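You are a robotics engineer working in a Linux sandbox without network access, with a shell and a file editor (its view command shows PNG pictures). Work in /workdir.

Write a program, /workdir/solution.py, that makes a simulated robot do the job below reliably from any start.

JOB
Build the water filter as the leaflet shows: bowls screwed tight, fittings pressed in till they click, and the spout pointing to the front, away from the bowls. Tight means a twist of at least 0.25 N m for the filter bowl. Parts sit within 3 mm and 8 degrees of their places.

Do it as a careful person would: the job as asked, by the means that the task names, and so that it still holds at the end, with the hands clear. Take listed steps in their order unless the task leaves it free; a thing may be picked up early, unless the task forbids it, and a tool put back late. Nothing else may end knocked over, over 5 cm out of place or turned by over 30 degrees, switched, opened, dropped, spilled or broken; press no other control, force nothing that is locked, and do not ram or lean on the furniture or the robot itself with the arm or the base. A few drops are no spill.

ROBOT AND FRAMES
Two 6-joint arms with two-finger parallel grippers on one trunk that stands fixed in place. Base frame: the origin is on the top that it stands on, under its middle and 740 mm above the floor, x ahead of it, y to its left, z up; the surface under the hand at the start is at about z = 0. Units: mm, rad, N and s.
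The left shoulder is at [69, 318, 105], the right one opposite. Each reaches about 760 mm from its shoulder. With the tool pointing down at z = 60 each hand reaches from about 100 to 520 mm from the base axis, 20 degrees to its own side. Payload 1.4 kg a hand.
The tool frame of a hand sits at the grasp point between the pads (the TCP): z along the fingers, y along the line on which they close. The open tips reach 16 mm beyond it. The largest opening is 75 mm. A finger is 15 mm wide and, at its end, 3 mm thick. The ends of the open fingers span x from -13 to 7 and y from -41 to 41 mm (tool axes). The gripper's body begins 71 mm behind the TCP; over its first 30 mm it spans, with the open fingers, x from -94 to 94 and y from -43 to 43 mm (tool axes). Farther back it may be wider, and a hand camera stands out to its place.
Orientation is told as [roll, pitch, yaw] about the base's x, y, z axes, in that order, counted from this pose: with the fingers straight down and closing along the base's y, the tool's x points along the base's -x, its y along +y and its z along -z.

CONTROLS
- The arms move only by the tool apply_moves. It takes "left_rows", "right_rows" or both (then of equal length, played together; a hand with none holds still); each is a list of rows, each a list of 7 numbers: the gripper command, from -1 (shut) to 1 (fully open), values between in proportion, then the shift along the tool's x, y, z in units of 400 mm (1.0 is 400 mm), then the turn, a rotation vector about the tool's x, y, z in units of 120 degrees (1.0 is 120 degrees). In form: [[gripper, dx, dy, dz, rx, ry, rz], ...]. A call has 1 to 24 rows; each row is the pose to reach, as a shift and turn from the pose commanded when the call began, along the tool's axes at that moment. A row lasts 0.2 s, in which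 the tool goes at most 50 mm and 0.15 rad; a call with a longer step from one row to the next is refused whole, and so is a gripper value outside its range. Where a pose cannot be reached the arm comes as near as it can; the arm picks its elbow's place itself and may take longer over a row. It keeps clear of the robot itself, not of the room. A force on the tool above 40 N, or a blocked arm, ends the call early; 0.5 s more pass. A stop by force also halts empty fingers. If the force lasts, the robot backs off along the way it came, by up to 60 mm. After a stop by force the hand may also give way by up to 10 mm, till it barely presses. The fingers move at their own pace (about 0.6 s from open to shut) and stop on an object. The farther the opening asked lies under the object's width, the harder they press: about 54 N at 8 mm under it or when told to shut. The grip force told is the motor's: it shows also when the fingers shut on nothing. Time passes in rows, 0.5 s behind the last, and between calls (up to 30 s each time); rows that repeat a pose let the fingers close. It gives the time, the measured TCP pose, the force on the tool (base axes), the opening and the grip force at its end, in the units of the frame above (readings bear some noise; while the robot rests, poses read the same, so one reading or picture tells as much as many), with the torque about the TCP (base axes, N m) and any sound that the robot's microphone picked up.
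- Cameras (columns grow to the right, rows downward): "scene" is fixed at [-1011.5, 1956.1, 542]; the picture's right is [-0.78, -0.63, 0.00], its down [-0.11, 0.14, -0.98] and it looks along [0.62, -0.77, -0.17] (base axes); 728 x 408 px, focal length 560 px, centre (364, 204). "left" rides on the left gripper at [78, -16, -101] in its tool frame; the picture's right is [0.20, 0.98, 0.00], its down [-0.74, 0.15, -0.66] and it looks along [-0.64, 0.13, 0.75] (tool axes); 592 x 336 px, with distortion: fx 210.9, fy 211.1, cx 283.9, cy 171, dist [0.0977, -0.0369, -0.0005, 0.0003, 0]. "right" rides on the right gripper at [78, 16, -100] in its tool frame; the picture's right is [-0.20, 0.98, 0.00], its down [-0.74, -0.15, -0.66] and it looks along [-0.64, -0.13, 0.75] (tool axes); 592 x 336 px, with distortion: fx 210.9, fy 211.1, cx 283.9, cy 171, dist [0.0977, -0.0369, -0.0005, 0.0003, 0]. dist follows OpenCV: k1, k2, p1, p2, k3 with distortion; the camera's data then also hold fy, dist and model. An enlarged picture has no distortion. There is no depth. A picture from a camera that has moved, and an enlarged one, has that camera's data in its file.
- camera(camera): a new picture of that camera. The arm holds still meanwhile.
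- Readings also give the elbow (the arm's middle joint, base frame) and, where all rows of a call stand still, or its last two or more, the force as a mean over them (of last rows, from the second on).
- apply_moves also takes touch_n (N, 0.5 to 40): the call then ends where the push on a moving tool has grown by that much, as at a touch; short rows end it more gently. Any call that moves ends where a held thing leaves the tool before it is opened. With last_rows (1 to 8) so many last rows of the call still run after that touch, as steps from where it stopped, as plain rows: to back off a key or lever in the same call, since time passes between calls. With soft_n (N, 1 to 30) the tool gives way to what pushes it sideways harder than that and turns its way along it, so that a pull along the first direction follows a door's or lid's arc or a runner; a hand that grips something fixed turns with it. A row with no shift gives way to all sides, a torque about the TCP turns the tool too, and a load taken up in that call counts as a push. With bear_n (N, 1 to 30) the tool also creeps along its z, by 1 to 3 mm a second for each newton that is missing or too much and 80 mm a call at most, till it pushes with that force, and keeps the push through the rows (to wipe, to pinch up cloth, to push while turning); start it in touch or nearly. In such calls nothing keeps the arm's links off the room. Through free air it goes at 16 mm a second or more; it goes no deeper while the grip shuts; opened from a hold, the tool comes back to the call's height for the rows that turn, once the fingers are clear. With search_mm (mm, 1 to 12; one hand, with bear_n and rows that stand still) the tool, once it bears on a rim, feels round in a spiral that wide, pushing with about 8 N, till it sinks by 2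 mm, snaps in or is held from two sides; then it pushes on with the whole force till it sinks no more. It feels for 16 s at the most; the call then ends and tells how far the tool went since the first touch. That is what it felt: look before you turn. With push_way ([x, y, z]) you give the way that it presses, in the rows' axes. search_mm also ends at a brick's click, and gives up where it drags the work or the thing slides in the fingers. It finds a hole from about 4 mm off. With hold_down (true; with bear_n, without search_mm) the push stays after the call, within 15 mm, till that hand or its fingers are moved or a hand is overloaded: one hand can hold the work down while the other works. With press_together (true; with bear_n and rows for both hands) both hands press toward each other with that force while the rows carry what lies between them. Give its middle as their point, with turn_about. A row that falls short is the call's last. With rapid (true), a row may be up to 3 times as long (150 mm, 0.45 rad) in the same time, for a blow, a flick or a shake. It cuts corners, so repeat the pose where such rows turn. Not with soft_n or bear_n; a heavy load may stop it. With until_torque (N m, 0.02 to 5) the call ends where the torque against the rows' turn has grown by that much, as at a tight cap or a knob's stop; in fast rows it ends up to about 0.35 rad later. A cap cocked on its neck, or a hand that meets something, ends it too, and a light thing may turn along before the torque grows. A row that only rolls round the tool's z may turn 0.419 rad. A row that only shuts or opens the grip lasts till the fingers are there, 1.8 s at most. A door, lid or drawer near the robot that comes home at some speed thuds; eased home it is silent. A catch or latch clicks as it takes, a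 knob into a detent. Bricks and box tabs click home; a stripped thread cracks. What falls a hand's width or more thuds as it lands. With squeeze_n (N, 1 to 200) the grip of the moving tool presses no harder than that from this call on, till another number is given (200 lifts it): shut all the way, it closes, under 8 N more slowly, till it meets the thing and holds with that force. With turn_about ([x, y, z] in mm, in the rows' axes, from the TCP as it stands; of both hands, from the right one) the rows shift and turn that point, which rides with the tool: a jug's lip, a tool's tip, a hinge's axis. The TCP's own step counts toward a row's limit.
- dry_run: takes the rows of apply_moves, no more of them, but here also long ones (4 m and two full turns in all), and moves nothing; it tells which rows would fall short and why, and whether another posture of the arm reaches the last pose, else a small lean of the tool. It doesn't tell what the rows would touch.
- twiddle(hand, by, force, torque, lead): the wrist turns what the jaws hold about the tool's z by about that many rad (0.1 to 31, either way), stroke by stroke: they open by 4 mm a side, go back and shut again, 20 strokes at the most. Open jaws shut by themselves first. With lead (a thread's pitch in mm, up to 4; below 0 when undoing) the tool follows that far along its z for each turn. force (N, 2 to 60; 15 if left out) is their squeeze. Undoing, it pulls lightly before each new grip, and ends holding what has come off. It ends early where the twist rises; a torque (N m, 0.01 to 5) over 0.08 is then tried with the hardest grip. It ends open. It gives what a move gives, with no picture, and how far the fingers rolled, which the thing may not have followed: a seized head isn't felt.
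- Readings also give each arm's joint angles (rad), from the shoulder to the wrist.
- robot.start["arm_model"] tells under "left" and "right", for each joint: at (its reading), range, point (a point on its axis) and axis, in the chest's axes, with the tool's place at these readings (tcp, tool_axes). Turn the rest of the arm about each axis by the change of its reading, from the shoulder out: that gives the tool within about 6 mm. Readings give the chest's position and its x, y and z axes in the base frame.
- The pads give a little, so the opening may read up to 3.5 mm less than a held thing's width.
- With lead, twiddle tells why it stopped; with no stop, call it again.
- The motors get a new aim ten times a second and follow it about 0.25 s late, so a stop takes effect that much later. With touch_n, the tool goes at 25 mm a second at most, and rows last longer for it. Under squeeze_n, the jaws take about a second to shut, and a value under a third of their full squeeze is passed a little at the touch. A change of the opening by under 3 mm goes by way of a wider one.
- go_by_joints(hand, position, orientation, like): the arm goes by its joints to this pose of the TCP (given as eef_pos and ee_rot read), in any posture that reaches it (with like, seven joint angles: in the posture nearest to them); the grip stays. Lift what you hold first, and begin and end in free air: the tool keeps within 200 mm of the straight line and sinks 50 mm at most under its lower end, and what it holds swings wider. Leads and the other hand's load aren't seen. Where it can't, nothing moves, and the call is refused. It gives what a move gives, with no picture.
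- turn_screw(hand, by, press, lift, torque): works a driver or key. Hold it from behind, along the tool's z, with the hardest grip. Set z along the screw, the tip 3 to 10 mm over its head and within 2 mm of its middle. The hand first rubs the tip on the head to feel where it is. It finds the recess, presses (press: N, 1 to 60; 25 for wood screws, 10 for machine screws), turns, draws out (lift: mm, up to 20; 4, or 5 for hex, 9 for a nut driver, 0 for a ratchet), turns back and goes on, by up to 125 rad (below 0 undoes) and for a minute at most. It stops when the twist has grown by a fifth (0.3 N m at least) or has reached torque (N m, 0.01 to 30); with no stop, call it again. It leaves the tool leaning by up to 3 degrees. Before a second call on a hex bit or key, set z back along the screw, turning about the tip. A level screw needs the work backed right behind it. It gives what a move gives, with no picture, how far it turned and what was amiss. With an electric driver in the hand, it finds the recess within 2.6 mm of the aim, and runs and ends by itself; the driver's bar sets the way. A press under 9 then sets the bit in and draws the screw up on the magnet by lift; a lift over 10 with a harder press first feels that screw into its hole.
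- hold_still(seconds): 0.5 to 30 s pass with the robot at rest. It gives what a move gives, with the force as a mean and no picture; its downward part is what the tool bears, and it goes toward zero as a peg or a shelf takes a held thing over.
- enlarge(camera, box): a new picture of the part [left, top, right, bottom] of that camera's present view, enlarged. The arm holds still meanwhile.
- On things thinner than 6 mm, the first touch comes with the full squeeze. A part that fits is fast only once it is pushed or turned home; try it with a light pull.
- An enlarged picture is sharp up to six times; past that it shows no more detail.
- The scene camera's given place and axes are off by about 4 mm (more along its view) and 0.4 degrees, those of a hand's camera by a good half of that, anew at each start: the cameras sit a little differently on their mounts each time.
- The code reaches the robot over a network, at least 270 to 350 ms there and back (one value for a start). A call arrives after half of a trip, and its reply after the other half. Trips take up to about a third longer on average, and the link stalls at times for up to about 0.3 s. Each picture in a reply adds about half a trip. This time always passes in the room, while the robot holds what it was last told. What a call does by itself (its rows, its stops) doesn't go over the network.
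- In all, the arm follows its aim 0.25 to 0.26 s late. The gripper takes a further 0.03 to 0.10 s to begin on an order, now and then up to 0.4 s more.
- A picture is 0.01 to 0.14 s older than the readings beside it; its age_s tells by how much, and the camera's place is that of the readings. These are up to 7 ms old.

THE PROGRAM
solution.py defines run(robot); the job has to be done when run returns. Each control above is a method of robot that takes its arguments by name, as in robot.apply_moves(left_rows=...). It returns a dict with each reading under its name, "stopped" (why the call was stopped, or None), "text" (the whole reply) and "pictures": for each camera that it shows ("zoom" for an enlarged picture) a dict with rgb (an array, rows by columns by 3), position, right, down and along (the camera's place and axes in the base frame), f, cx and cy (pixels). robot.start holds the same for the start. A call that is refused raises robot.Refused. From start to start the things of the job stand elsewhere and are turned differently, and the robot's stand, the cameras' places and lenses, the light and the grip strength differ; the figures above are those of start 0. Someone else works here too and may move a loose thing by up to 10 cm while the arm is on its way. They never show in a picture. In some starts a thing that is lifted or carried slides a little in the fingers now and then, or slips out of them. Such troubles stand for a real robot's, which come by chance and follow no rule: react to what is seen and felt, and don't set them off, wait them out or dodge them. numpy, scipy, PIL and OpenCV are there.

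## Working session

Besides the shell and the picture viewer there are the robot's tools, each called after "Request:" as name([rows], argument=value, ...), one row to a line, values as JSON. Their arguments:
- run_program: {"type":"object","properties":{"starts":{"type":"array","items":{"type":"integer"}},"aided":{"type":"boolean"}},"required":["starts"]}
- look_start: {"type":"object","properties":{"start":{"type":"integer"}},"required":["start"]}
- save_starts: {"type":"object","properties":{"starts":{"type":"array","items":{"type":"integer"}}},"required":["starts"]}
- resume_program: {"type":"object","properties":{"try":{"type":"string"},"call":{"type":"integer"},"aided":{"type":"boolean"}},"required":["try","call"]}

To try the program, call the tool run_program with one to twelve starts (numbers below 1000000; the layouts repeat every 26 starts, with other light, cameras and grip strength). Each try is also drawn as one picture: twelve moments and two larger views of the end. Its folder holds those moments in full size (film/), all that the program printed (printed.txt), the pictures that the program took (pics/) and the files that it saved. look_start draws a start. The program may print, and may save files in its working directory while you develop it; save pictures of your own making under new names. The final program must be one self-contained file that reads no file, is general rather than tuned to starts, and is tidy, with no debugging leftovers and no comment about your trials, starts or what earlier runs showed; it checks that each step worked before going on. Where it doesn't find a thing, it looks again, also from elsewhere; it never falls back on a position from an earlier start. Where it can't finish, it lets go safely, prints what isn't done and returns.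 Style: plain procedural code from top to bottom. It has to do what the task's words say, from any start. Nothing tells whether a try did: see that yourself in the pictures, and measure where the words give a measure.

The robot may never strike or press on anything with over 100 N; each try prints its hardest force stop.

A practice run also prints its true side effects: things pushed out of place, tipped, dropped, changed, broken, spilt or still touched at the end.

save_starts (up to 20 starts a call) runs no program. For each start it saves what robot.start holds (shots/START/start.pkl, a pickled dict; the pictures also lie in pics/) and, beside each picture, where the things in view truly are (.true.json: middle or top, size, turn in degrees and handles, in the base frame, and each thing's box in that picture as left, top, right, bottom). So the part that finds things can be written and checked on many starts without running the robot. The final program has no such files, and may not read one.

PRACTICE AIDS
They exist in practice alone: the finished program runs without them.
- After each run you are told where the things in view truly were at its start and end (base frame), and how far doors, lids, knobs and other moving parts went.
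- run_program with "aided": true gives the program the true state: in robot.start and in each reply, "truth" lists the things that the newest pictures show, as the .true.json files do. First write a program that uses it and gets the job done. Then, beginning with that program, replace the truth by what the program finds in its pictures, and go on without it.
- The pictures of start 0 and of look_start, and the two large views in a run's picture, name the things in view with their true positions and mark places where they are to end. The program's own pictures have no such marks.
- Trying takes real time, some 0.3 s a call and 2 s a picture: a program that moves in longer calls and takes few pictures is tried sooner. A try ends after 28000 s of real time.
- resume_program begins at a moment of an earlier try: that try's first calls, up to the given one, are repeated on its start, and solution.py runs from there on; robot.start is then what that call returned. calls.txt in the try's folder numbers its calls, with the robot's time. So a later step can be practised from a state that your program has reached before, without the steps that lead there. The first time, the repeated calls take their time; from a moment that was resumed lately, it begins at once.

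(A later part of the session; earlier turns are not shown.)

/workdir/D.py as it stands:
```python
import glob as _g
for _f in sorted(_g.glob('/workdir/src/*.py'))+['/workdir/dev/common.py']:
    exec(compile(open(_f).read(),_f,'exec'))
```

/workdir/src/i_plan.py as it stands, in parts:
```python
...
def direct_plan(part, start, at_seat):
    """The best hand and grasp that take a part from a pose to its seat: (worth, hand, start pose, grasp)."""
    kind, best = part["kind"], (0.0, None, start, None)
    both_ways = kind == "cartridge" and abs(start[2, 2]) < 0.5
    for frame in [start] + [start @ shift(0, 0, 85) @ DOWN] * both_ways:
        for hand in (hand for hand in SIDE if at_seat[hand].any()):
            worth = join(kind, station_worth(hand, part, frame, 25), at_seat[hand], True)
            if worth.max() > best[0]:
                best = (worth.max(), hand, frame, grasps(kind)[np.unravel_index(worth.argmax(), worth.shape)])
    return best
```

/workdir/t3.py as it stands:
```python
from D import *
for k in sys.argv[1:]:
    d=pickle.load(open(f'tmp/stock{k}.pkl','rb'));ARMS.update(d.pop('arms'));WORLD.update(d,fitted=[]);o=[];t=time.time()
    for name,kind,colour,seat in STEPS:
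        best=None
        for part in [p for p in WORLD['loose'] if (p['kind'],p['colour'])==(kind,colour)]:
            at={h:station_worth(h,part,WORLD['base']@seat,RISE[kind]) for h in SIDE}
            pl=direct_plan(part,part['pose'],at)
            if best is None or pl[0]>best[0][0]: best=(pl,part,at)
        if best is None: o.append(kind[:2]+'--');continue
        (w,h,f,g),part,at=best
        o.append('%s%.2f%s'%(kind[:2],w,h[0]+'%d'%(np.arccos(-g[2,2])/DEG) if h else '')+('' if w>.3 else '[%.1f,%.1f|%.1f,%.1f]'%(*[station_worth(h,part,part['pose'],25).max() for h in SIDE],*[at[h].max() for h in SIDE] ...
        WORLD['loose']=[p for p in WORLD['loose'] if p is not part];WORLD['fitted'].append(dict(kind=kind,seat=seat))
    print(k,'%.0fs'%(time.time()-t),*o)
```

```bash
cd /workdir && sed -i 's/\* both_ways:/* bool(both_ways):/' src/i_plan.py; python3 t3.py 0 1 2 3 4 > tmp/o & python3 t3.py 9 12 14 22 25; wait; cat tmp/o
```

```text
9 8s ni0.74l12 kn0.82l19 kn0.82r19 ri0.25l12[0.8,0.8|0.5,0.5] ri0.25l12[0.8,0.8|0.5,0.5] ri0.22l12[0.7,0.7|0.5,0.5] ca0.81l27 ca0.82l19 ca0.81l27 bo0.78l35 bo0.79l35 bo0.79r35 sp0.00[0.7,0.7|0.9,0.9]
12 6s ni0.62l42 kn0.73r42 kn0.82l19 ri0.28l12[0.9,0.9|0.5,0.4] ri0.24l12[0.7,0.8|0.5,0.5] ri0.23l19[0.8,0.8|0.5,0.5] ca0.81l27 ca0.80l27 ca0.81l27 bo0.79l35 bo0.78l35 bo0.77r42 sp0.07l72[0.6,0.7|0.9,0.8]
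14 6s ni0.74l12 kn0.00[0.7,0.7|0.9,0.9] kn0.82l19 ri0.29l12[0.9,0.0|0.5,0.0] ri0.25l12[0.8,0.7|0.5,0.4] ri0.24l12[0.8,0.8|0.5,0.4] ca0.82l19 ca0.82l19 ca0.80l27 bo0.78l35 bo0.79l35 bo0.78l35 sp0.57r42
22 6s ni0.70r27 kn0.82l19 kn0.66l50 ri0.24l19[0.8,0.8|0.5,0.5] ri0.25l12[0.8,0.8|0.5,0.5] ri0.23l12[0.7,0.8|0.5,0.4] ca0.81l27 ca0.81l27 ca0.81l27 bo0.79l35 bo0.78l35 bo0.77l42 sp0.81l27
25 5s ni0.00[0.8,0.0|0.9,0.0] kn0.42l4 kn0.00[0.0,0.0|0.9,0.9] ri0.26l12[0.8,0.0|0.5,0.0] ri0.24l12[0.8,0.7|0.5,0.0] ri0.24l12[0.7,0.0|0.5,0.4] ca0.81l27 ca0.81l19 ca0.81l27 bo0.79l35 bo0.78l35 bo0.73l27 sp0.20r72[0.9,0.9|0.9,0.7]
0 6s ni0.74l12 kn0.41l17 kn0.82l19 ri0.22l12[0.7,0.0|0.5,0.0] ri0.22l12[0.7,0.0|0.5,0.0] ri0.23l12[0.7,0.0|0.5,0.3] ca0.82l19 ca0.82l19 ca0.82l19 bo0.79l35 bo0.79l35 bo0.79l35 sp0.20r72[0.9,0.9|0.9,0.7]
1 6s ni0.74l12 kn0.82l19 kn0.82r19 ri0.25l12[0.8,0.8|0.5,0.4] ri0.23l19[0.8,0.8|0.5,0.5] ri0.20l27[0.7,0.8|0.5,0.5] ca0.81l27 ca0.81l27 ca0.79l27 bo0.78l35 bo0.77l42 bo0.77r42 sp0.80r27
2 6s ni0.70r27 kn0.82l19 kn0.82l19 ri0.21l19[0.7,0.7|0.5,0.5] ri0.22l12[0.7,0.7|0.5,0.5] ri0.24l12[0.8,0.7|0.5,0.4] ca0.81l27 ca0.81l27 ca0.81l19 bo0.79l35 bo0.77l42 bo0.69l57 sp0.81l27
3 7s ni0.73l12 kn0.82r19 kn0.82r19 ri0.26l4[0.8,0.8|0.5,0.5] ri0.21r27[0.7,0.7|0.5,0.5] ri0.20l12[0.6,0.7|0.5,0.5] ca0.82l19 ca0.82l19 ca0.81r19 bo0.78l35 bo0.78r35 bo0.78r35 sp0.03l72[0.6,0.7|0.8,0.9]
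4 8s ni0.62r42 kn0.82l19 kn0.82l19 ri0.22l12[0.7,0.7|0.5,0.5] ri0.26l12[0.8,0.8|0.5,0.5] ri0.23l4[0.7,0.8|0.6,0.5] ca0.81l19 ca0.82l19 ca0.82l19 bo0.79r35 bo0.79r35 bo0.77l42 sp0.81l27
```

```bash
cd /workdir && ls && wc -l src/*.py && cat build.sh && cat src/a_head.py src/b_shapes.py
```

```text
D.py
build.sh
cal1.py
cal2.py
cal3.py
cal4.py
dev
exp1.py
exp2.py
exp3.py
exp4.py
exp5.py
kin0.py
lib0.py
montage.py
pics
rect.py
runs
shots
solution.py
src
start0
survey.py
t.py
t2.py
t3.py
tmp
vis0.py
   79 src/a_head.py
   68 src/b_shapes.py
   95 src/c_arm.py
  131 src/d_clear.py
  177 src/e_move.py
  194 src/f_see.py
  173 src/g_survey.py
  190 src/h_find.py
   74 src/i_plan.py
   17 src/z_run.py
 1198 total
#!/bin/bash
cd /workdir; cat src/*.py "$@" > solution.py; python3 -c "import solution"
"""Builds the water filter as its leaflet shows.

Order: nipple and knobs, seal rings, cartridges, bowls, spout. The arms first calibrate themselves on
the filter base, whose shape is known. All places are then measured with the hand cameras, by fitting
the outlines of the parts to the pictures. Units: mm, rad, N. Poses are 4 x 4 matrices.
"""
import itertools

import cv2
import numpy as np
from scipy import ndimage
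from scipy.sparse.csgraph import dijkstra
from scipy.spatial.transform import Rotation

DEG = np.pi / 180
SIDE = {"left": 1, "right": -1}
ARMS = {}
WORLD = {}
RANDOM = np.random.default_rng(0)


class Trouble(Exception):
    """A step didn't work."""


# ---------------------------------------------------------------- poses

def pose(turn=np.eye(3), place=(0, 0, 0)):
    turn, place = np.asarray(turn, float), np.asarray(place, float)
    out = np.zeros(np.broadcast_shapes(turn.shape[:-2], place.shape[:-1]) + (4, 4))
    out[..., :3, :3], out[..., :3, 3], out[..., 3, 3] = turn, place, 1
    return out


def shift(x, y, z):
    return pose(place=np.stack(np.broadcast_arrays(x, y, z), -1))


def about(axis, angle):
    """Turn about the x, y or z axis (0, 1, 2)."""
    i, j = (axis + 1) % 3, (axis + 2) % 3
    out = np.zeros(np.shape(angle) + (4, 4)) + np.eye(4)
    out[..., i, i] = out[..., j, j] = np.cos(angle)
    out[..., j, i], out[..., i, j] = np.sin(angle), -np.sin(angle)
    return out


def inv(frame):
    return np.linalg.inv(frame)


def place(frame, points):
    return np.asarray(points) @ np.swapaxes(frame[..., :3, :3], -1, -2) + (
        frame[..., None, :3, 3] if frame.ndim > 2 else frame[:3, 3])


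def from_six(six):
    return pose(cv2.Rodrigues(np.array(six[3:], float))[0], six[:3])


def to_six(frame):
    return np.r_[frame[:3, 3], Rotation.from_matrix(frame[:3, :3]).as_rotvec()]


def unit(vector):
    return vector / np.linalg.norm(vector, axis=-1, keepdims=True)


def frame_along(start, end):
    """A frame at start whose z points to end."""
    z = unit(np.subtract(end, start, dtype=float))
    x = unit(np.cross(np.eye(3)[np.abs(z).argmin()], z))
    return pose(np.stack([x, np.cross(z, x), z], 1), start)


def angle_between(a, b):
    return np.arccos(np.clip(unit(a) @ unit(b), -1, 1))


# ---------------------------------------------------------------- shapes
# A shape is a list of (lathe, pose). A lathe is a turned body about z: its outer and inner profile as
# (radius, height), and the circles that show as edges in a picture.

def lathe(outer, inner=(), circles=None):
    return {"outer": np.array(outer, float), "inner": np.array(inner, float),
            "circles": list(outer) + list(inner) if circles is None else circles}


def tube(points, radius):
    return [(lathe([(radius, 0), (radius, np.linalg.norm(np.subtract(b, a)))], circles=[]), frame_along(a, b))
            for a, b in zip(points, points[1:])]


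def moved(frame, shape):
    return [(body, frame @ at) for body, at in shape]


STEM = [(3.6, 0), (4.9, 1.5), (4.9, 12)]
BEND = np.arange(0, 91, 30) * DEG
HOOK = ([(0, 0, 48)] + [(0, -21 + 21 * np.cos(a), 104.5 + 21 * np.sin(a)) for a in BEND]
        + [(0, -38.5 - 13 * np.sin(a), 112.5 + 13 * np.cos(a)) for a in BEND] + [(0, -51.5, 100)])
SHAPES = {
    "knob": [(lathe(STEM + [(11, 12.01), (13, 14), (13, 31), (11, 33)],
                    circles=[(3.6, 0), (11, 12), (13, 14), (13, 31), (11, 33)]), pose())],
    "nipple": [(lathe(STEM + [(10.4, 12.01), (10.4, 21), (8, 21.01), (8, 43), (6.7, 46)],
                      circles=[(3.6, 0), (10.4, 12), (10.4, 21), (8.25, 36.6), (8.25, 38.6), (6.7, 46), (3.9, 46)]),
                pose())],
    "ring": [(lathe([(27.55, 0), (27.55, 4.5)], [(23.75, 0), (23.75, 4.5)]), pose())],
    "cartridge": [(lathe([(17.9, 0), (17.9, 85)], [(9.7, 0), (7.6, 2), (7.6, 83), (9.7, 85)],
                         [(18, 0), (18, 6.7), (18, 78.3), (18, 85), (7.6, 2), (7.6, 83)]), pose())],
    "bowl": [(lathe([(27.3, 0), (27.3, 11.8)], [(23.6, 0), (23.6, 11.8)]), pose()),
             (lathe([(27, 101.1), (27, 104), (24, 107)]), pose())],
    "spout": [(lathe(STEM + [(13.5, 12.01), (13.5, 40), (6, 48)],
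                     circles=[(3.6, 0), (13.5, 12), (13.5, 40)]), pose())] + tube(HOOK, 6),
}
# Cylinders that enclose each kind of part: (start, end, radius).
HULLS = {
    "knob": [((0, 0, 0), (0, 0, 12), 5), ((0, 0, 12), (0, 0, 33), 13)],
    "nipple": [((0, 0, 0), (0, 0, 12), 5), ((0, 0, 12), (0, 0, 21), 10.5), ((0, 0, 21), (0, 0, 46), 8.3)],
    "ring": [((0, 0, 0), (0, 0, 4.5), 27.5)],
    "cartridge": [((0, 0, 0), (0, 0, 85), 18)],
    "bowl": [((0, 0, 0), (0, 0, 107), 27.5)],
    "spout": [((0, 0, 0), (0, 0, 12), 5), ((0, 0, 12), (0, 0, 44), 13.5)]
    + [(HOOK[a], HOOK[b], 6) for a, b in ((0, 2), (2, 4), (4, 6), (6, 9))],
}

# The filter base: x runs from IN to OUT, the ports are on the side of -y, z = 0 is the table.
DECK, PORT_TOP, HEAD_TOP, PEG_TOP = 34.2, 47.7, 52.2, 72.0
PORTS = [(x, -40) for x in (-132, -44, 44, 132)]
HEADS = [(x, 22) for x in (-88, 0, 88)]
PORT = lathe([(10.8, DECK), (10.8, PORT_TOP)], [(5.15, DECK), (5.15, PORT_TOP - 0.6), (6.2, PORT_TOP)],
             [(10.8, DECK), (10.8, PORT_TOP), (5.15, PORT_TOP - 0.6)])
HEAD = lathe([(23, DECK), (23, 49.4), (20.6, HEAD_TOP), (7, HEAD_TOP + 0.01), (7, 69), (5, PEG_TOP)],
             circles=[(23, DECK), (23, 49.4), (20.6, HEAD_TOP), (7, HEAD_TOP), (5, PEG_TOP)])
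BASE = [(PORT, shift(x, y, 0)) for x, y in PORTS] + [(HEAD, shift(x, y, 0)) for x, y in HEADS]

# The parts in the leaflet's order: name, kind, colour, seat on the base.
STEPS = [("hose nipple", "nipple", "orange", shift(*PORTS[0], PORT_TOP - 12)),
         ("blue knob", "knob", "blue", shift(*PORTS[1], PORT_TOP - 12)),
         ("red knob", "knob", "red", shift(*PORTS[2], PORT_TOP - 12))]
STEPS += [(f"seal ring {i + 1}", "ring", "red", shift(*HEADS[i], DECK)) for i in range(3)]
STEPS += [(f"{name} cartridge", "cartridge", colour, shift(*head, HEAD_TOP)) for name, colour, head in
          zip(("sediment", "carbon", "ceramic"), ("white", "black", "orange"), HEADS)]
STEPS += [(f"bowl {i + 1}", "bowl", "blue", shift(*HEADS[i], DECK + 4.5)) for i in range(3)]
STEPS += [("spout", "spout", "chrome", shift(*PORTS[3], PORT_TOP - 12))]
```

```bash
cd /workdir && cat src/c_arm.py src/d_clear.py src/e_move.py
```

```text
# ---------------------------------------------------------------- the arms' geometry
# Joint angles: base, shoulder, elbow, wrist pitch, wrist swing, roll; signed alike for both arms.

LOW = np.array([-2.4, -1.535, 0.40, -1.535, -1.535, -2.059])
HIGH = np.array([2.4, 2.059, 3.0, 1.535, 1.535, 2.059])
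MIDDLE = np.array([0, 0.5, 1.3, 1.0, 0, 0])
HOME = np.array([0, 0.44, 1.29, 1.42, 0, 0])
STIFFNESS = np.array([80, 80, 80, 10, 10, 10]) * 1000.0
FRICTION = np.array([0.4, 0.9, 0.9, 0.75, 0.75, 0.7]) * DEG
BASE_PLAY = 0.18 * DEG
DOWN = about(1, np.pi)
FULL_OPENING = 75.0


def links(hand, q):
    """The frame of each joint and, last, of the tool."""
    q = np.moveaxis(np.asarray(q), -1, 0)
    base = shift(60, 300 * SIDE[hand], 105) @ about(2, q[0])
    shoulder = base @ shift(20, 0, 0) @ about(1, q[1])
    elbow = shoulder @ shift(0, 0, 264) @ about(1, q[2] - np.pi / 2)
    pitch = elbow @ shift(245, 0, 60) @ about(1, q[3] - np.pi / 2)
    swing = pitch @ shift(0, 0, -74) @ about(0, q[4])
    roll = swing @ about(2, q[5])
    return base, shoulder, elbow, pitch, swing, roll, roll @ DOWN @ shift(44, 0, 166.3)


def solve_joints(hand, tool):
    """Joint angles for a tool pose; NaN where the arm is too short."""
    wrist = tool @ shift(-44, 0, -166.3)
    x, y, z = np.moveaxis(wrist[..., :3, 3] - [60, 300 * SIDE[hand], 105], -1, 0)
    heading = np.arctan2(y, x)
    m = about(2, -heading) @ tool @ DOWN
    pitch = np.arctan2(m[..., 0, 2], m[..., 2, 2])
    out, up = np.hypot(x, y) - 20 + 74 * np.sin(pitch), z + 74 * np.cos(pitch)
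    forearm = np.hypot(245, 60)
    cosine = (out ** 2 + up ** 2 - 264 ** 2 - forearm ** 2) / (2 * 264 * forearm)
    bend = np.arccos(np.where(np.abs(cosine) <= 1, cosine, np.nan))
    shoulder = np.arctan2(out, up) - np.arctan2(forearm * np.sin(bend), 264 + forearm * cosine)
    elbow = bend + np.arctan2(60, 245)
    return np.stack([heading, shoulder, elbow, pitch + np.pi - shoulder - elbow,
                     -np.arcsin(np.clip(m[..., 1, 2], -1, 1)), np.arctan2(m[..., 1, 0], m[..., 1, 1])], -1)


def jacobian(hand, q, point):
    """How a point that rides with the tool moves, and how the tool turns, for each joint."""
    frames = links(hand, q)
    axes = np.array([frame[:3, axis] for frame, axis in zip(frames, (2, 1, 1, 1, 0, 2))])
    return np.vstack([np.cross(axes, [point - frame[:3, 3] for frame in frames[:6]]).T, axes.T])


# The readings are not the truth. Each arm's error is: joint offsets, joint gains, a shift and turn of
# its foot, a shift and turn of its camera. Plans are made in true terms, orders in the readings' terms.
ERROR_SPREAD = np.r_[[2.5 * DEG] * 6, [0.01] * 6, [15] * 3, [0.2 * DEG] * 3, [2.5] * 3, [0.25 * DEG] * 3]


def true_joints(error, read):
    return read + error[:6] + error[6:12] * (read - MIDDLE)


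def read_joints(hand, q):
    error = ARMS[hand]["error"]
    return (q - error[:6] + error[6:12] * MIDDLE) / (1 + error[6:12])


def foot(hand):
    return from_six(ARMS[hand]["error"][12:18])


def camera_mount(hand):
    return from_six(ARMS[hand]["error"][18:]) @ ARMS[hand]["mount"]


def tool_at(hand, q):
    return foot(hand) @ links(hand, q)[-1]


def joints_for(hand, tool):
    return solve_joints(hand, inv(foot(hand)) @ tool)


def joints_now(hand):
    arm = ARMS[hand]
    return true_joints(arm["error"], arm["read"] + arm["play"])


def tool_now(hand):
    return tool_at(hand, joints_now(hand))


def joint_room(hand, q):
    """Distance to the nearest joint limit; negative where the pose is out of reach."""
    read = read_joints(hand, q)
    return np.nan_to_num(np.minimum(read - LOW, HIGH - read).min(-1), nan=-1.0)


# ---------------------------------------------------------------- clearance
# The arm is a set of balls. An obstacle is (pose of its middle, half sizes, round or not, slack); slack
# is credited to things that the fingers are meant to come close to.

def finger_balls():
    balls = []
    for z, back, thickness in ((14.5, -3, 3), (8, -10, 4.5), (0, -18, 6), (-10, -27, 7.5), (-22, -38, 11),
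                               (-35, -50, 15), (-48, -76, 19), (-61, -94, 22)):
        r = thickness / 2
        count = int(np.clip((7 - back) / (1.5 * thickness), 2, 5))
        balls += [(x, r, z, r) for x in np.linspace(back + r, 7 - r, count)]
    return np.array(balls)


FINGER = finger_balls()
PALM = np.array([(x, y, -72, 15) for x in (-82, -57, -32, -7) for y in (-26, 0, 26)]
                + [(-44, 0, z, 30) for z in (-105, -135, -165)] + [(-85, 0, -95, 15)])


def hand_balls(hand, opening):
    side = -SIDE[hand]
    finger = FINGER + [0, opening / 2, 0, 0]
    camera = [(x, side * x / 5, -118 + x / 10, 7) for x in (0, 20, 40, 60)] + [(84, side * 17, -108, 17)]
    return np.vstack([finger, finger * [1, -1, 1, 1], PALM, camera])


def part_balls(kind, frame):
    """Balls that stand for a part: along the axis of thin pieces, round the rims of thick ones."""
    balls = []
    for start, end, radius in HULLS[kind]:
        length = np.linalg.norm(np.subtract(end, start))
        r = min(radius, length / 2, 8)
        turns = np.arange(0, 360, 45) * DEG if radius > 1.5 * r else [0]
        wide = radius - r if radius > 1.5 * r else 0
        points = [(wide * np.cos(a), wide * np.sin(a), z) for a in turns
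                  for z in np.linspace(r, length - r, int(length / (3 * r + wide)) + 1 + (length > 2 * r))]
        balls += [(*p, r if wide else radius) for p in place(frame @ frame_along(start, end), points)]
    return np.array(balls)


def rod(start, end, radius, slack=0):
    half = np.linalg.norm(np.subtract(end, start)) / 2
    return frame_along(start, end) @ shift(0, 0, half), (radius, radius, half), True, slack


def block(frame, half, slack=0):
    return frame, half, False, slack


def part_rods(kind, frame, slack=0):
    return [rod(place(frame, a), place(frame, b), radius, slack) for a, b, radius in HULLS[kind]]


def distances(points, obstacle):
    frame, half, is_round, slack = obstacle
    local = np.abs((points - frame[:3, 3]) @ frame[:3, :3])
    if is_round:
        a, b = np.hypot(local[..., 0], local[..., 1]) - half[0], local[..., 2] - half[2]
        return np.hypot(np.maximum(a, 0), np.maximum(b, 0)) + np.minimum(np.maximum(a, b), 0) + slack
    over = local - half
    return np.linalg.norm(np.maximum(over, 0), axis=-1) + np.minimum(over.max(-1), 0) + slack


def feet_obstacles():
    """The mast and both arms' feet."""
    out = [rod((0, 0, 0), (0, 0, 48), 52), rod((0, 0, 0), (0, 0, 100), 42), rod((0, 0, 90), (-165, 0, 570), 22)]
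    for y in (-300, 300):
        out += [block(shift(60, y, 0), (38, 102, 8)), rod((60, y, 0), (60, y, 80), 42)]
    return out


def other_hand(hand):
    return "left" if hand == "right" else "right"


def robot_obstacles(hand):
    """The robot's own parts that an arm can hit."""
    other = other_hand(hand)
    frames = [foot(other) @ frame for frame in links(other, joints_now(other))]
    shoulder, elbow, pitch, swing, tool = (frames[i] for i in (1, 2, 3, 4, 6))
    return feet_obstacles() + [rod(place(shoulder, (0, 0, -40)), place(shoulder, (0, 0, 305)), 45),
                               rod(place(elbow, (-30, 0, 50)), place(pitch, (0, 0, 0)), 45),
                               rod(place(pitch, (0, 0, 40)), place(swing, (0, 0, -40)), 85),
                               block(tool @ shift(0, 0, -75), (105, 65, 95))]


def base_obstacles(slack=0):
    base = WORLD["base"]
    if base is None:
        return []
    out = [block(base, (155, 60, DECK), slack)]
    for spots, top, radius in ((PORTS, PORT_TOP, 11), (HEADS, HEAD_TOP, 23), (HEADS, PEG_TOP, 7)):
        out += [rod(place(base, (x, y, 0)), place(base, (x, y, top)), radius, slack / 2) for x, y in spots]
    for part in WORLD["fitted"]:
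        out += part_rods(part["kind"], base @ part["seat"], slack / 2 if part["kind"] == "ring" else 0)
    return out


def thing_obstacles(skip=None, slack=0):
    """All that stands on the table. With slack, the hand may come close to low and flat things."""
    out = [block(shift(300, 0, -500), (3000, 3000, 500), slack)] + base_obstacles(slack)
    out += [block(frame, half, slack if half[2] < 20 else 0) for frame, half, _, _ in WORLD["fixtures"]]
    return out + [piece for part in WORLD["loose"] if part is not skip for piece in part_rods(part["kind"], part["pose"])]


def clearance(hand, q, opening, obstacles, load=None, limit=40.0):
    """For each posture, the least distance of the arm and its load to the obstacles and to itself."""
    q = np.atleast_2d(q)
    _, shoulder, elbow, pitch, swing, _, tool = (foot(hand) @ frame for frame in links(hand, q))
    balls = hand_balls(hand, opening)
    balls = balls if load is None else np.vstack([balls, load])
    near = place(tool, balls[:, :3])
    local = place(inv(shoulder), near)
    own = np.linalg.norm(local - np.clip(local, [0, 0, 0], [0, 0, 264]), axis=-1) - 42 - balls[:, 3]
    least = np.minimum(own.min(1), limit)
    points = np.concatenate([near, place(swing, [(55, 0, 0)]), place(pitch, [(0, 0, 0), (45, 0, -35)]),
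                             place(elbow, [(x, 0, 55) for x in (0, 60, 120, 180)]),
                             place(shoulder, [(0, 0, z) for z in (140, 200, 264)])], 1)
    radii = np.r_[balls[:, 3], 36, 42, 30, [38] * 4, 38, 42, 45]
    low, high = (points - radii[:, None]).min((0, 1)), (points + radii[:, None]).max((0, 1))
    for obstacle in obstacles:
        frame, half = obstacle[:2]
        reach = np.abs(frame[:3, :3]) @ half + limit
        close = (np.abs(points - frame[:3, 3]) < reach + radii[:, None]).all(-1) if (
            (frame[:3, 3] + reach > low) & (frame[:3, 3] - reach < high)).all() else None
        if close is not None and close.any():
            rows, columns = np.nonzero(close)
            np.minimum.at(least, rows, distances(points[close], obstacle) - radii[columns])
    return least


# ---------------------------------------------------------------- moving

def take_readings(reply):
    for hand, arm in ARMS.items():
        turn = Rotation.from_euler("xyz", reply[f"{hand}_ee_rot"]).as_matrix()
        read = solve_joints(hand, pose(turn @ DOWN[:3, :3], reply[f"{hand}_eef_pos"]))
        if np.isnan(read).any():
            angles, side = np.delete(reply[f"{hand}_joint angles"], 2), SIDE[hand]
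            read = (angles - [0, 0, 0, 0, np.pi / 2, 0]) * [-side, 1, 1, 1, side, side]
        arm["play"][0] = np.clip(arm["play"][0] - (read - arm.get("read", read))[0], -BASE_PLAY, BASE_PLAY)
        arm.update(read=read, width=reply[f"{hand}_width"], force=np.array(reply[f"{hand}_force"]),
                   moment=np.array(reply[f"{hand}_moment"]))
    WORLD["heard"] += " ".join(line for line in reply["text"].splitlines() if "sound" in line.lower())


def steps_needed(poses, step, turn):
    change = inv(poses[:-1]) @ poses[1:]
    turns = np.arccos(np.clip((np.trace(change[:, :3, :3], axis1=1, axis2=2) - 1) / 2, -1, 1))
    return np.maximum(np.linalg.norm(change[:, :3, 3], axis=1) / step, turns / turn)


def send(hand, orders, rest=2, **options):
    """Plays a list of motor aims, then stands still for some rows. Raises Trouble if the call is stopped."""
    arm = ARMS[hand]
    aims = [arm["order"]]
    for order in np.clip(orders, LOW - [0, 0, 0.1, 0, 0, 0], HIGH):
        between = np.linspace(aims[-1], order, 9)
        count = int(8 * steps_needed(links(hand, between)[-1], 46, 0.14).max()) + 1
        aims += list(np.linspace(aims[-1], order, count + 1)[1:])
    aims = aims[1:] + [aims[-1]] * rest
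    for first in range(0, len(aims), 24):
        batch = np.array(aims[first:first + 24])
        changes = inv(links(hand, arm["order"])[-1]) @ links(hand, batch)[-1]
        rows = [[arm["grip"], *(to_six(change) / np.repeat([400, 120 * DEG], 3)).tolist()] for change in changes]
        reply = WORLD["robot"].apply_moves(**{f"{hand}_rows": rows}, **options)
        take_readings(reply)
        arm["order"] = batch[-1]
        if reply["stopped"]:
            arm["order"], arm["lost"] = arm["read"].copy(), True
            raise Trouble(f"the {hand} arm was stopped: {reply['stopped']}")


def renew_order(hand):
    """Rows count from the last order, which a stop leaves unknown: gives one in absolute terms."""
    arm = ARMS[hand]
    tool = links(hand, arm["order"])[-1]
    turn = Rotation.from_matrix((tool @ DOWN)[:3, :3]).as_euler("xyz")
    arm["lost"] = False
    try:
        take_readings(WORLD["robot"].go_by_joints(hand=hand, position=tool[:3, 3].tolist(), orientation=turn.tolist()))
    except WORLD["robot"].Refused:
        arm["lost"] = True


def follow(hand, path, push=None, rest=2, learn=True, **options):
    """Moves through true joint angles. Each motor is led by the lag that its friction causes, and by the
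    deflection that a wanted push (joint torques) needs."""
    arm = ARMS[hand]
    last, orders = joints_now(hand), []
    for q in path:
        going = np.abs(q - last) > 0.04 * DEG
        arm["way"] = np.where(going, (q > last).astype(int), arm["way"])
        lead = arm["lag"][arm["way"], range(6)]
        arm["lead"] = np.where(going, lead, 0.7 * lead + 0.3 * arm["lag"].mean(0))
        play = np.r_[BASE_PLAY * (2 * arm["way"][0] - 1) if going[0] else -arm["play"][0], np.zeros(5)]
        orders.append(read_joints(hand, q) + play + arm["lead"] + (0 if push is None else push / STIFFNESS))
        last = np.where(going, q, last)
    send(hand, orders, rest, **options)
    if learn:
        seen = arm["order"] - arm["read"]
        sign = 2 * arm["way"] - 1
        seen = sign * np.clip(sign * seen, -0.5 * FRICTION, 3 * FRICTION)
        arm["lag"][arm["way"], range(6)] = np.where(going, seen, arm["lag"][arm["way"], range(6)])


def miss(hand, goal, tip):
    """How far a point of the tool's frame is from where the goal pose would put it, and the turn between."""
    now = tool_now(hand)
    return place(goal, tip) - place(now, tip), np.linalg.norm(to_six(inv(now) @ goal)[3:])


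def settle(hand, goal, tip=(0, 0, 8), within=0.7, tries=6):
    """Works the tool onto a pose in free air."""
    for _ in range(tries):
        off, turn = miss(hand, goal, tip)
        if np.linalg.norm(off) < within and turn < within * DEG:
            return
        follow(hand, [reachable(hand, goal)], rest=3)


def reachable(hand, tools):
    q = joints_for(hand, tools)
    if np.min(joint_room(hand, q)) < -0.02:
        raise Trouble(f"a pose is out of the {hand} arm's reach")
    return q


def straight(start, end, step=12.0):
    six = to_six(inv(start) @ end)
    count = int(max(np.linalg.norm(six[:3]) / step, np.linalg.norm(six[3:]) / (step / 200))) + 1
    return np.array([start @ from_six(six * k / count) for k in range(1, count + 1)])


def glide(hand, goal, step=12.0, **options):
    follow(hand, reachable(hand, straight(tool_now(hand), goal, step)), **options)


def set_opening(hand, opening, **options):
    arm = ARMS[hand]
    arm["grip"] = float(np.clip(2 * opening / FULL_OPENING - 1, -1, 1))
    send(hand, [arm["order"]], rest=3, **options)


def load_balls(hand):
    held = ARMS[hand]["held"]
    return None if held is None else part_balls(held["kind"], held["in_hand"])


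def travel(hand, goal, opening=None):
    """Goes to true joint angles by a way that keeps clear of everything known."""
    arm = ARMS[hand]
    start, load = joints_now(hand), load_balls(hand)
    wide = max(arm["width"], opening or 0)
    obstacles = thing_obstacles() + robot_obstacles(hand)
    ends = np.array([start, goal])
    at_ends = clearance(hand, ends, wide, obstacles, load)
    end_points = tool_at(hand, ends)[:, :3, 3]
    lifts = shift(0, 0, np.array([20, 45, 80, 130]))[:, None] @ tool_at(hand, ends)
    raised = ends[RANDOM.integers(2, size=90)] + RANDOM.normal(size=(90, 6)) * [0.15, 0.3, 0.25, 0.3, 0.2, 0.3]
    raised += RANDOM.random((90, 1)) * [0, -0.6, -0.1, -0.3, 0, 0]
    upright = np.array([(q[0], -0.2, 1.3, 1.0, 0, q[5]) for q in ends])
    nodes = np.vstack([ends, joints_for(hand, lifts).reshape(-1, 6), upright, raised])
    nodes = nodes[np.r_[True, True, joint_room(hand, nodes[2:]) > 0.02]]

    def is_clear(q, margin):
        away = np.linalg.norm(tool_at(hand, q)[:, None, :3, 3] - end_points, axis=-1)
        needed = np.minimum(margin, (np.minimum(at_ends, margin) - 3 + 0.12 * away).min(1))
        return clearance(hand, q, wide, obstacles, load) >= needed

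    for margin in (28, 15, 7):
        free = nodes[np.r_[True, True, is_clear(nodes[2:], margin)]]
        cost = np.linalg.norm((free[:, None] - free) * [450, 400, 350, 240, 170, 100], axis=-1) + 25
        checked = set()
        for _ in range(150):
            length, before = dijkstra(cost, indices=1, return_predecessors=True)
            if not np.isfinite(length[0]):
                break
            route = [0]
            while route[-1] != 1:
                route.append(before[route[-1]])
            legs = list(zip(route, route[1:]))
            for a, b in (leg for leg in legs if leg not in checked):
                if not is_clear(np.linspace(free[a], free[b], int(cost[a, b] / 12) + 2), margin).all():
                    cost[a, b] = cost[b, a] = np.inf
                    break
                checked.add((a, b))
            else:
                if opening is not None:
                    arm["grip"] = 2 * opening / FULL_OPENING - 1
                for a, b in legs:
                    fine = np.linspace(free[a], free[b], 21)
                    count = int(20 * steps_needed(links(hand, fine)[-1], 40, 0.13).max()) + 1
                    eased = np.r_[np.arange(1, count) / count, 1 - 0.4 / count, 1]
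                    follow(hand, free[a] + eased[:, None] * (free[b] - free[a]), rest=3 if b == 1 else 0, learn=b == 1)
                if arm["lost"]:
                    renew_order(hand)
                return
    raise Trouble(f"no clear way for the {hand} arm")


def park(hand):
    """Raises an arm out of the other's way."""
    goal = np.array([0.9 * SIDE[hand], -0.2, 1.3, 1.0, 0, 0])
    if np.abs(joints_now(hand) - goal).max() > 0.15:
        travel(hand, goal)
```

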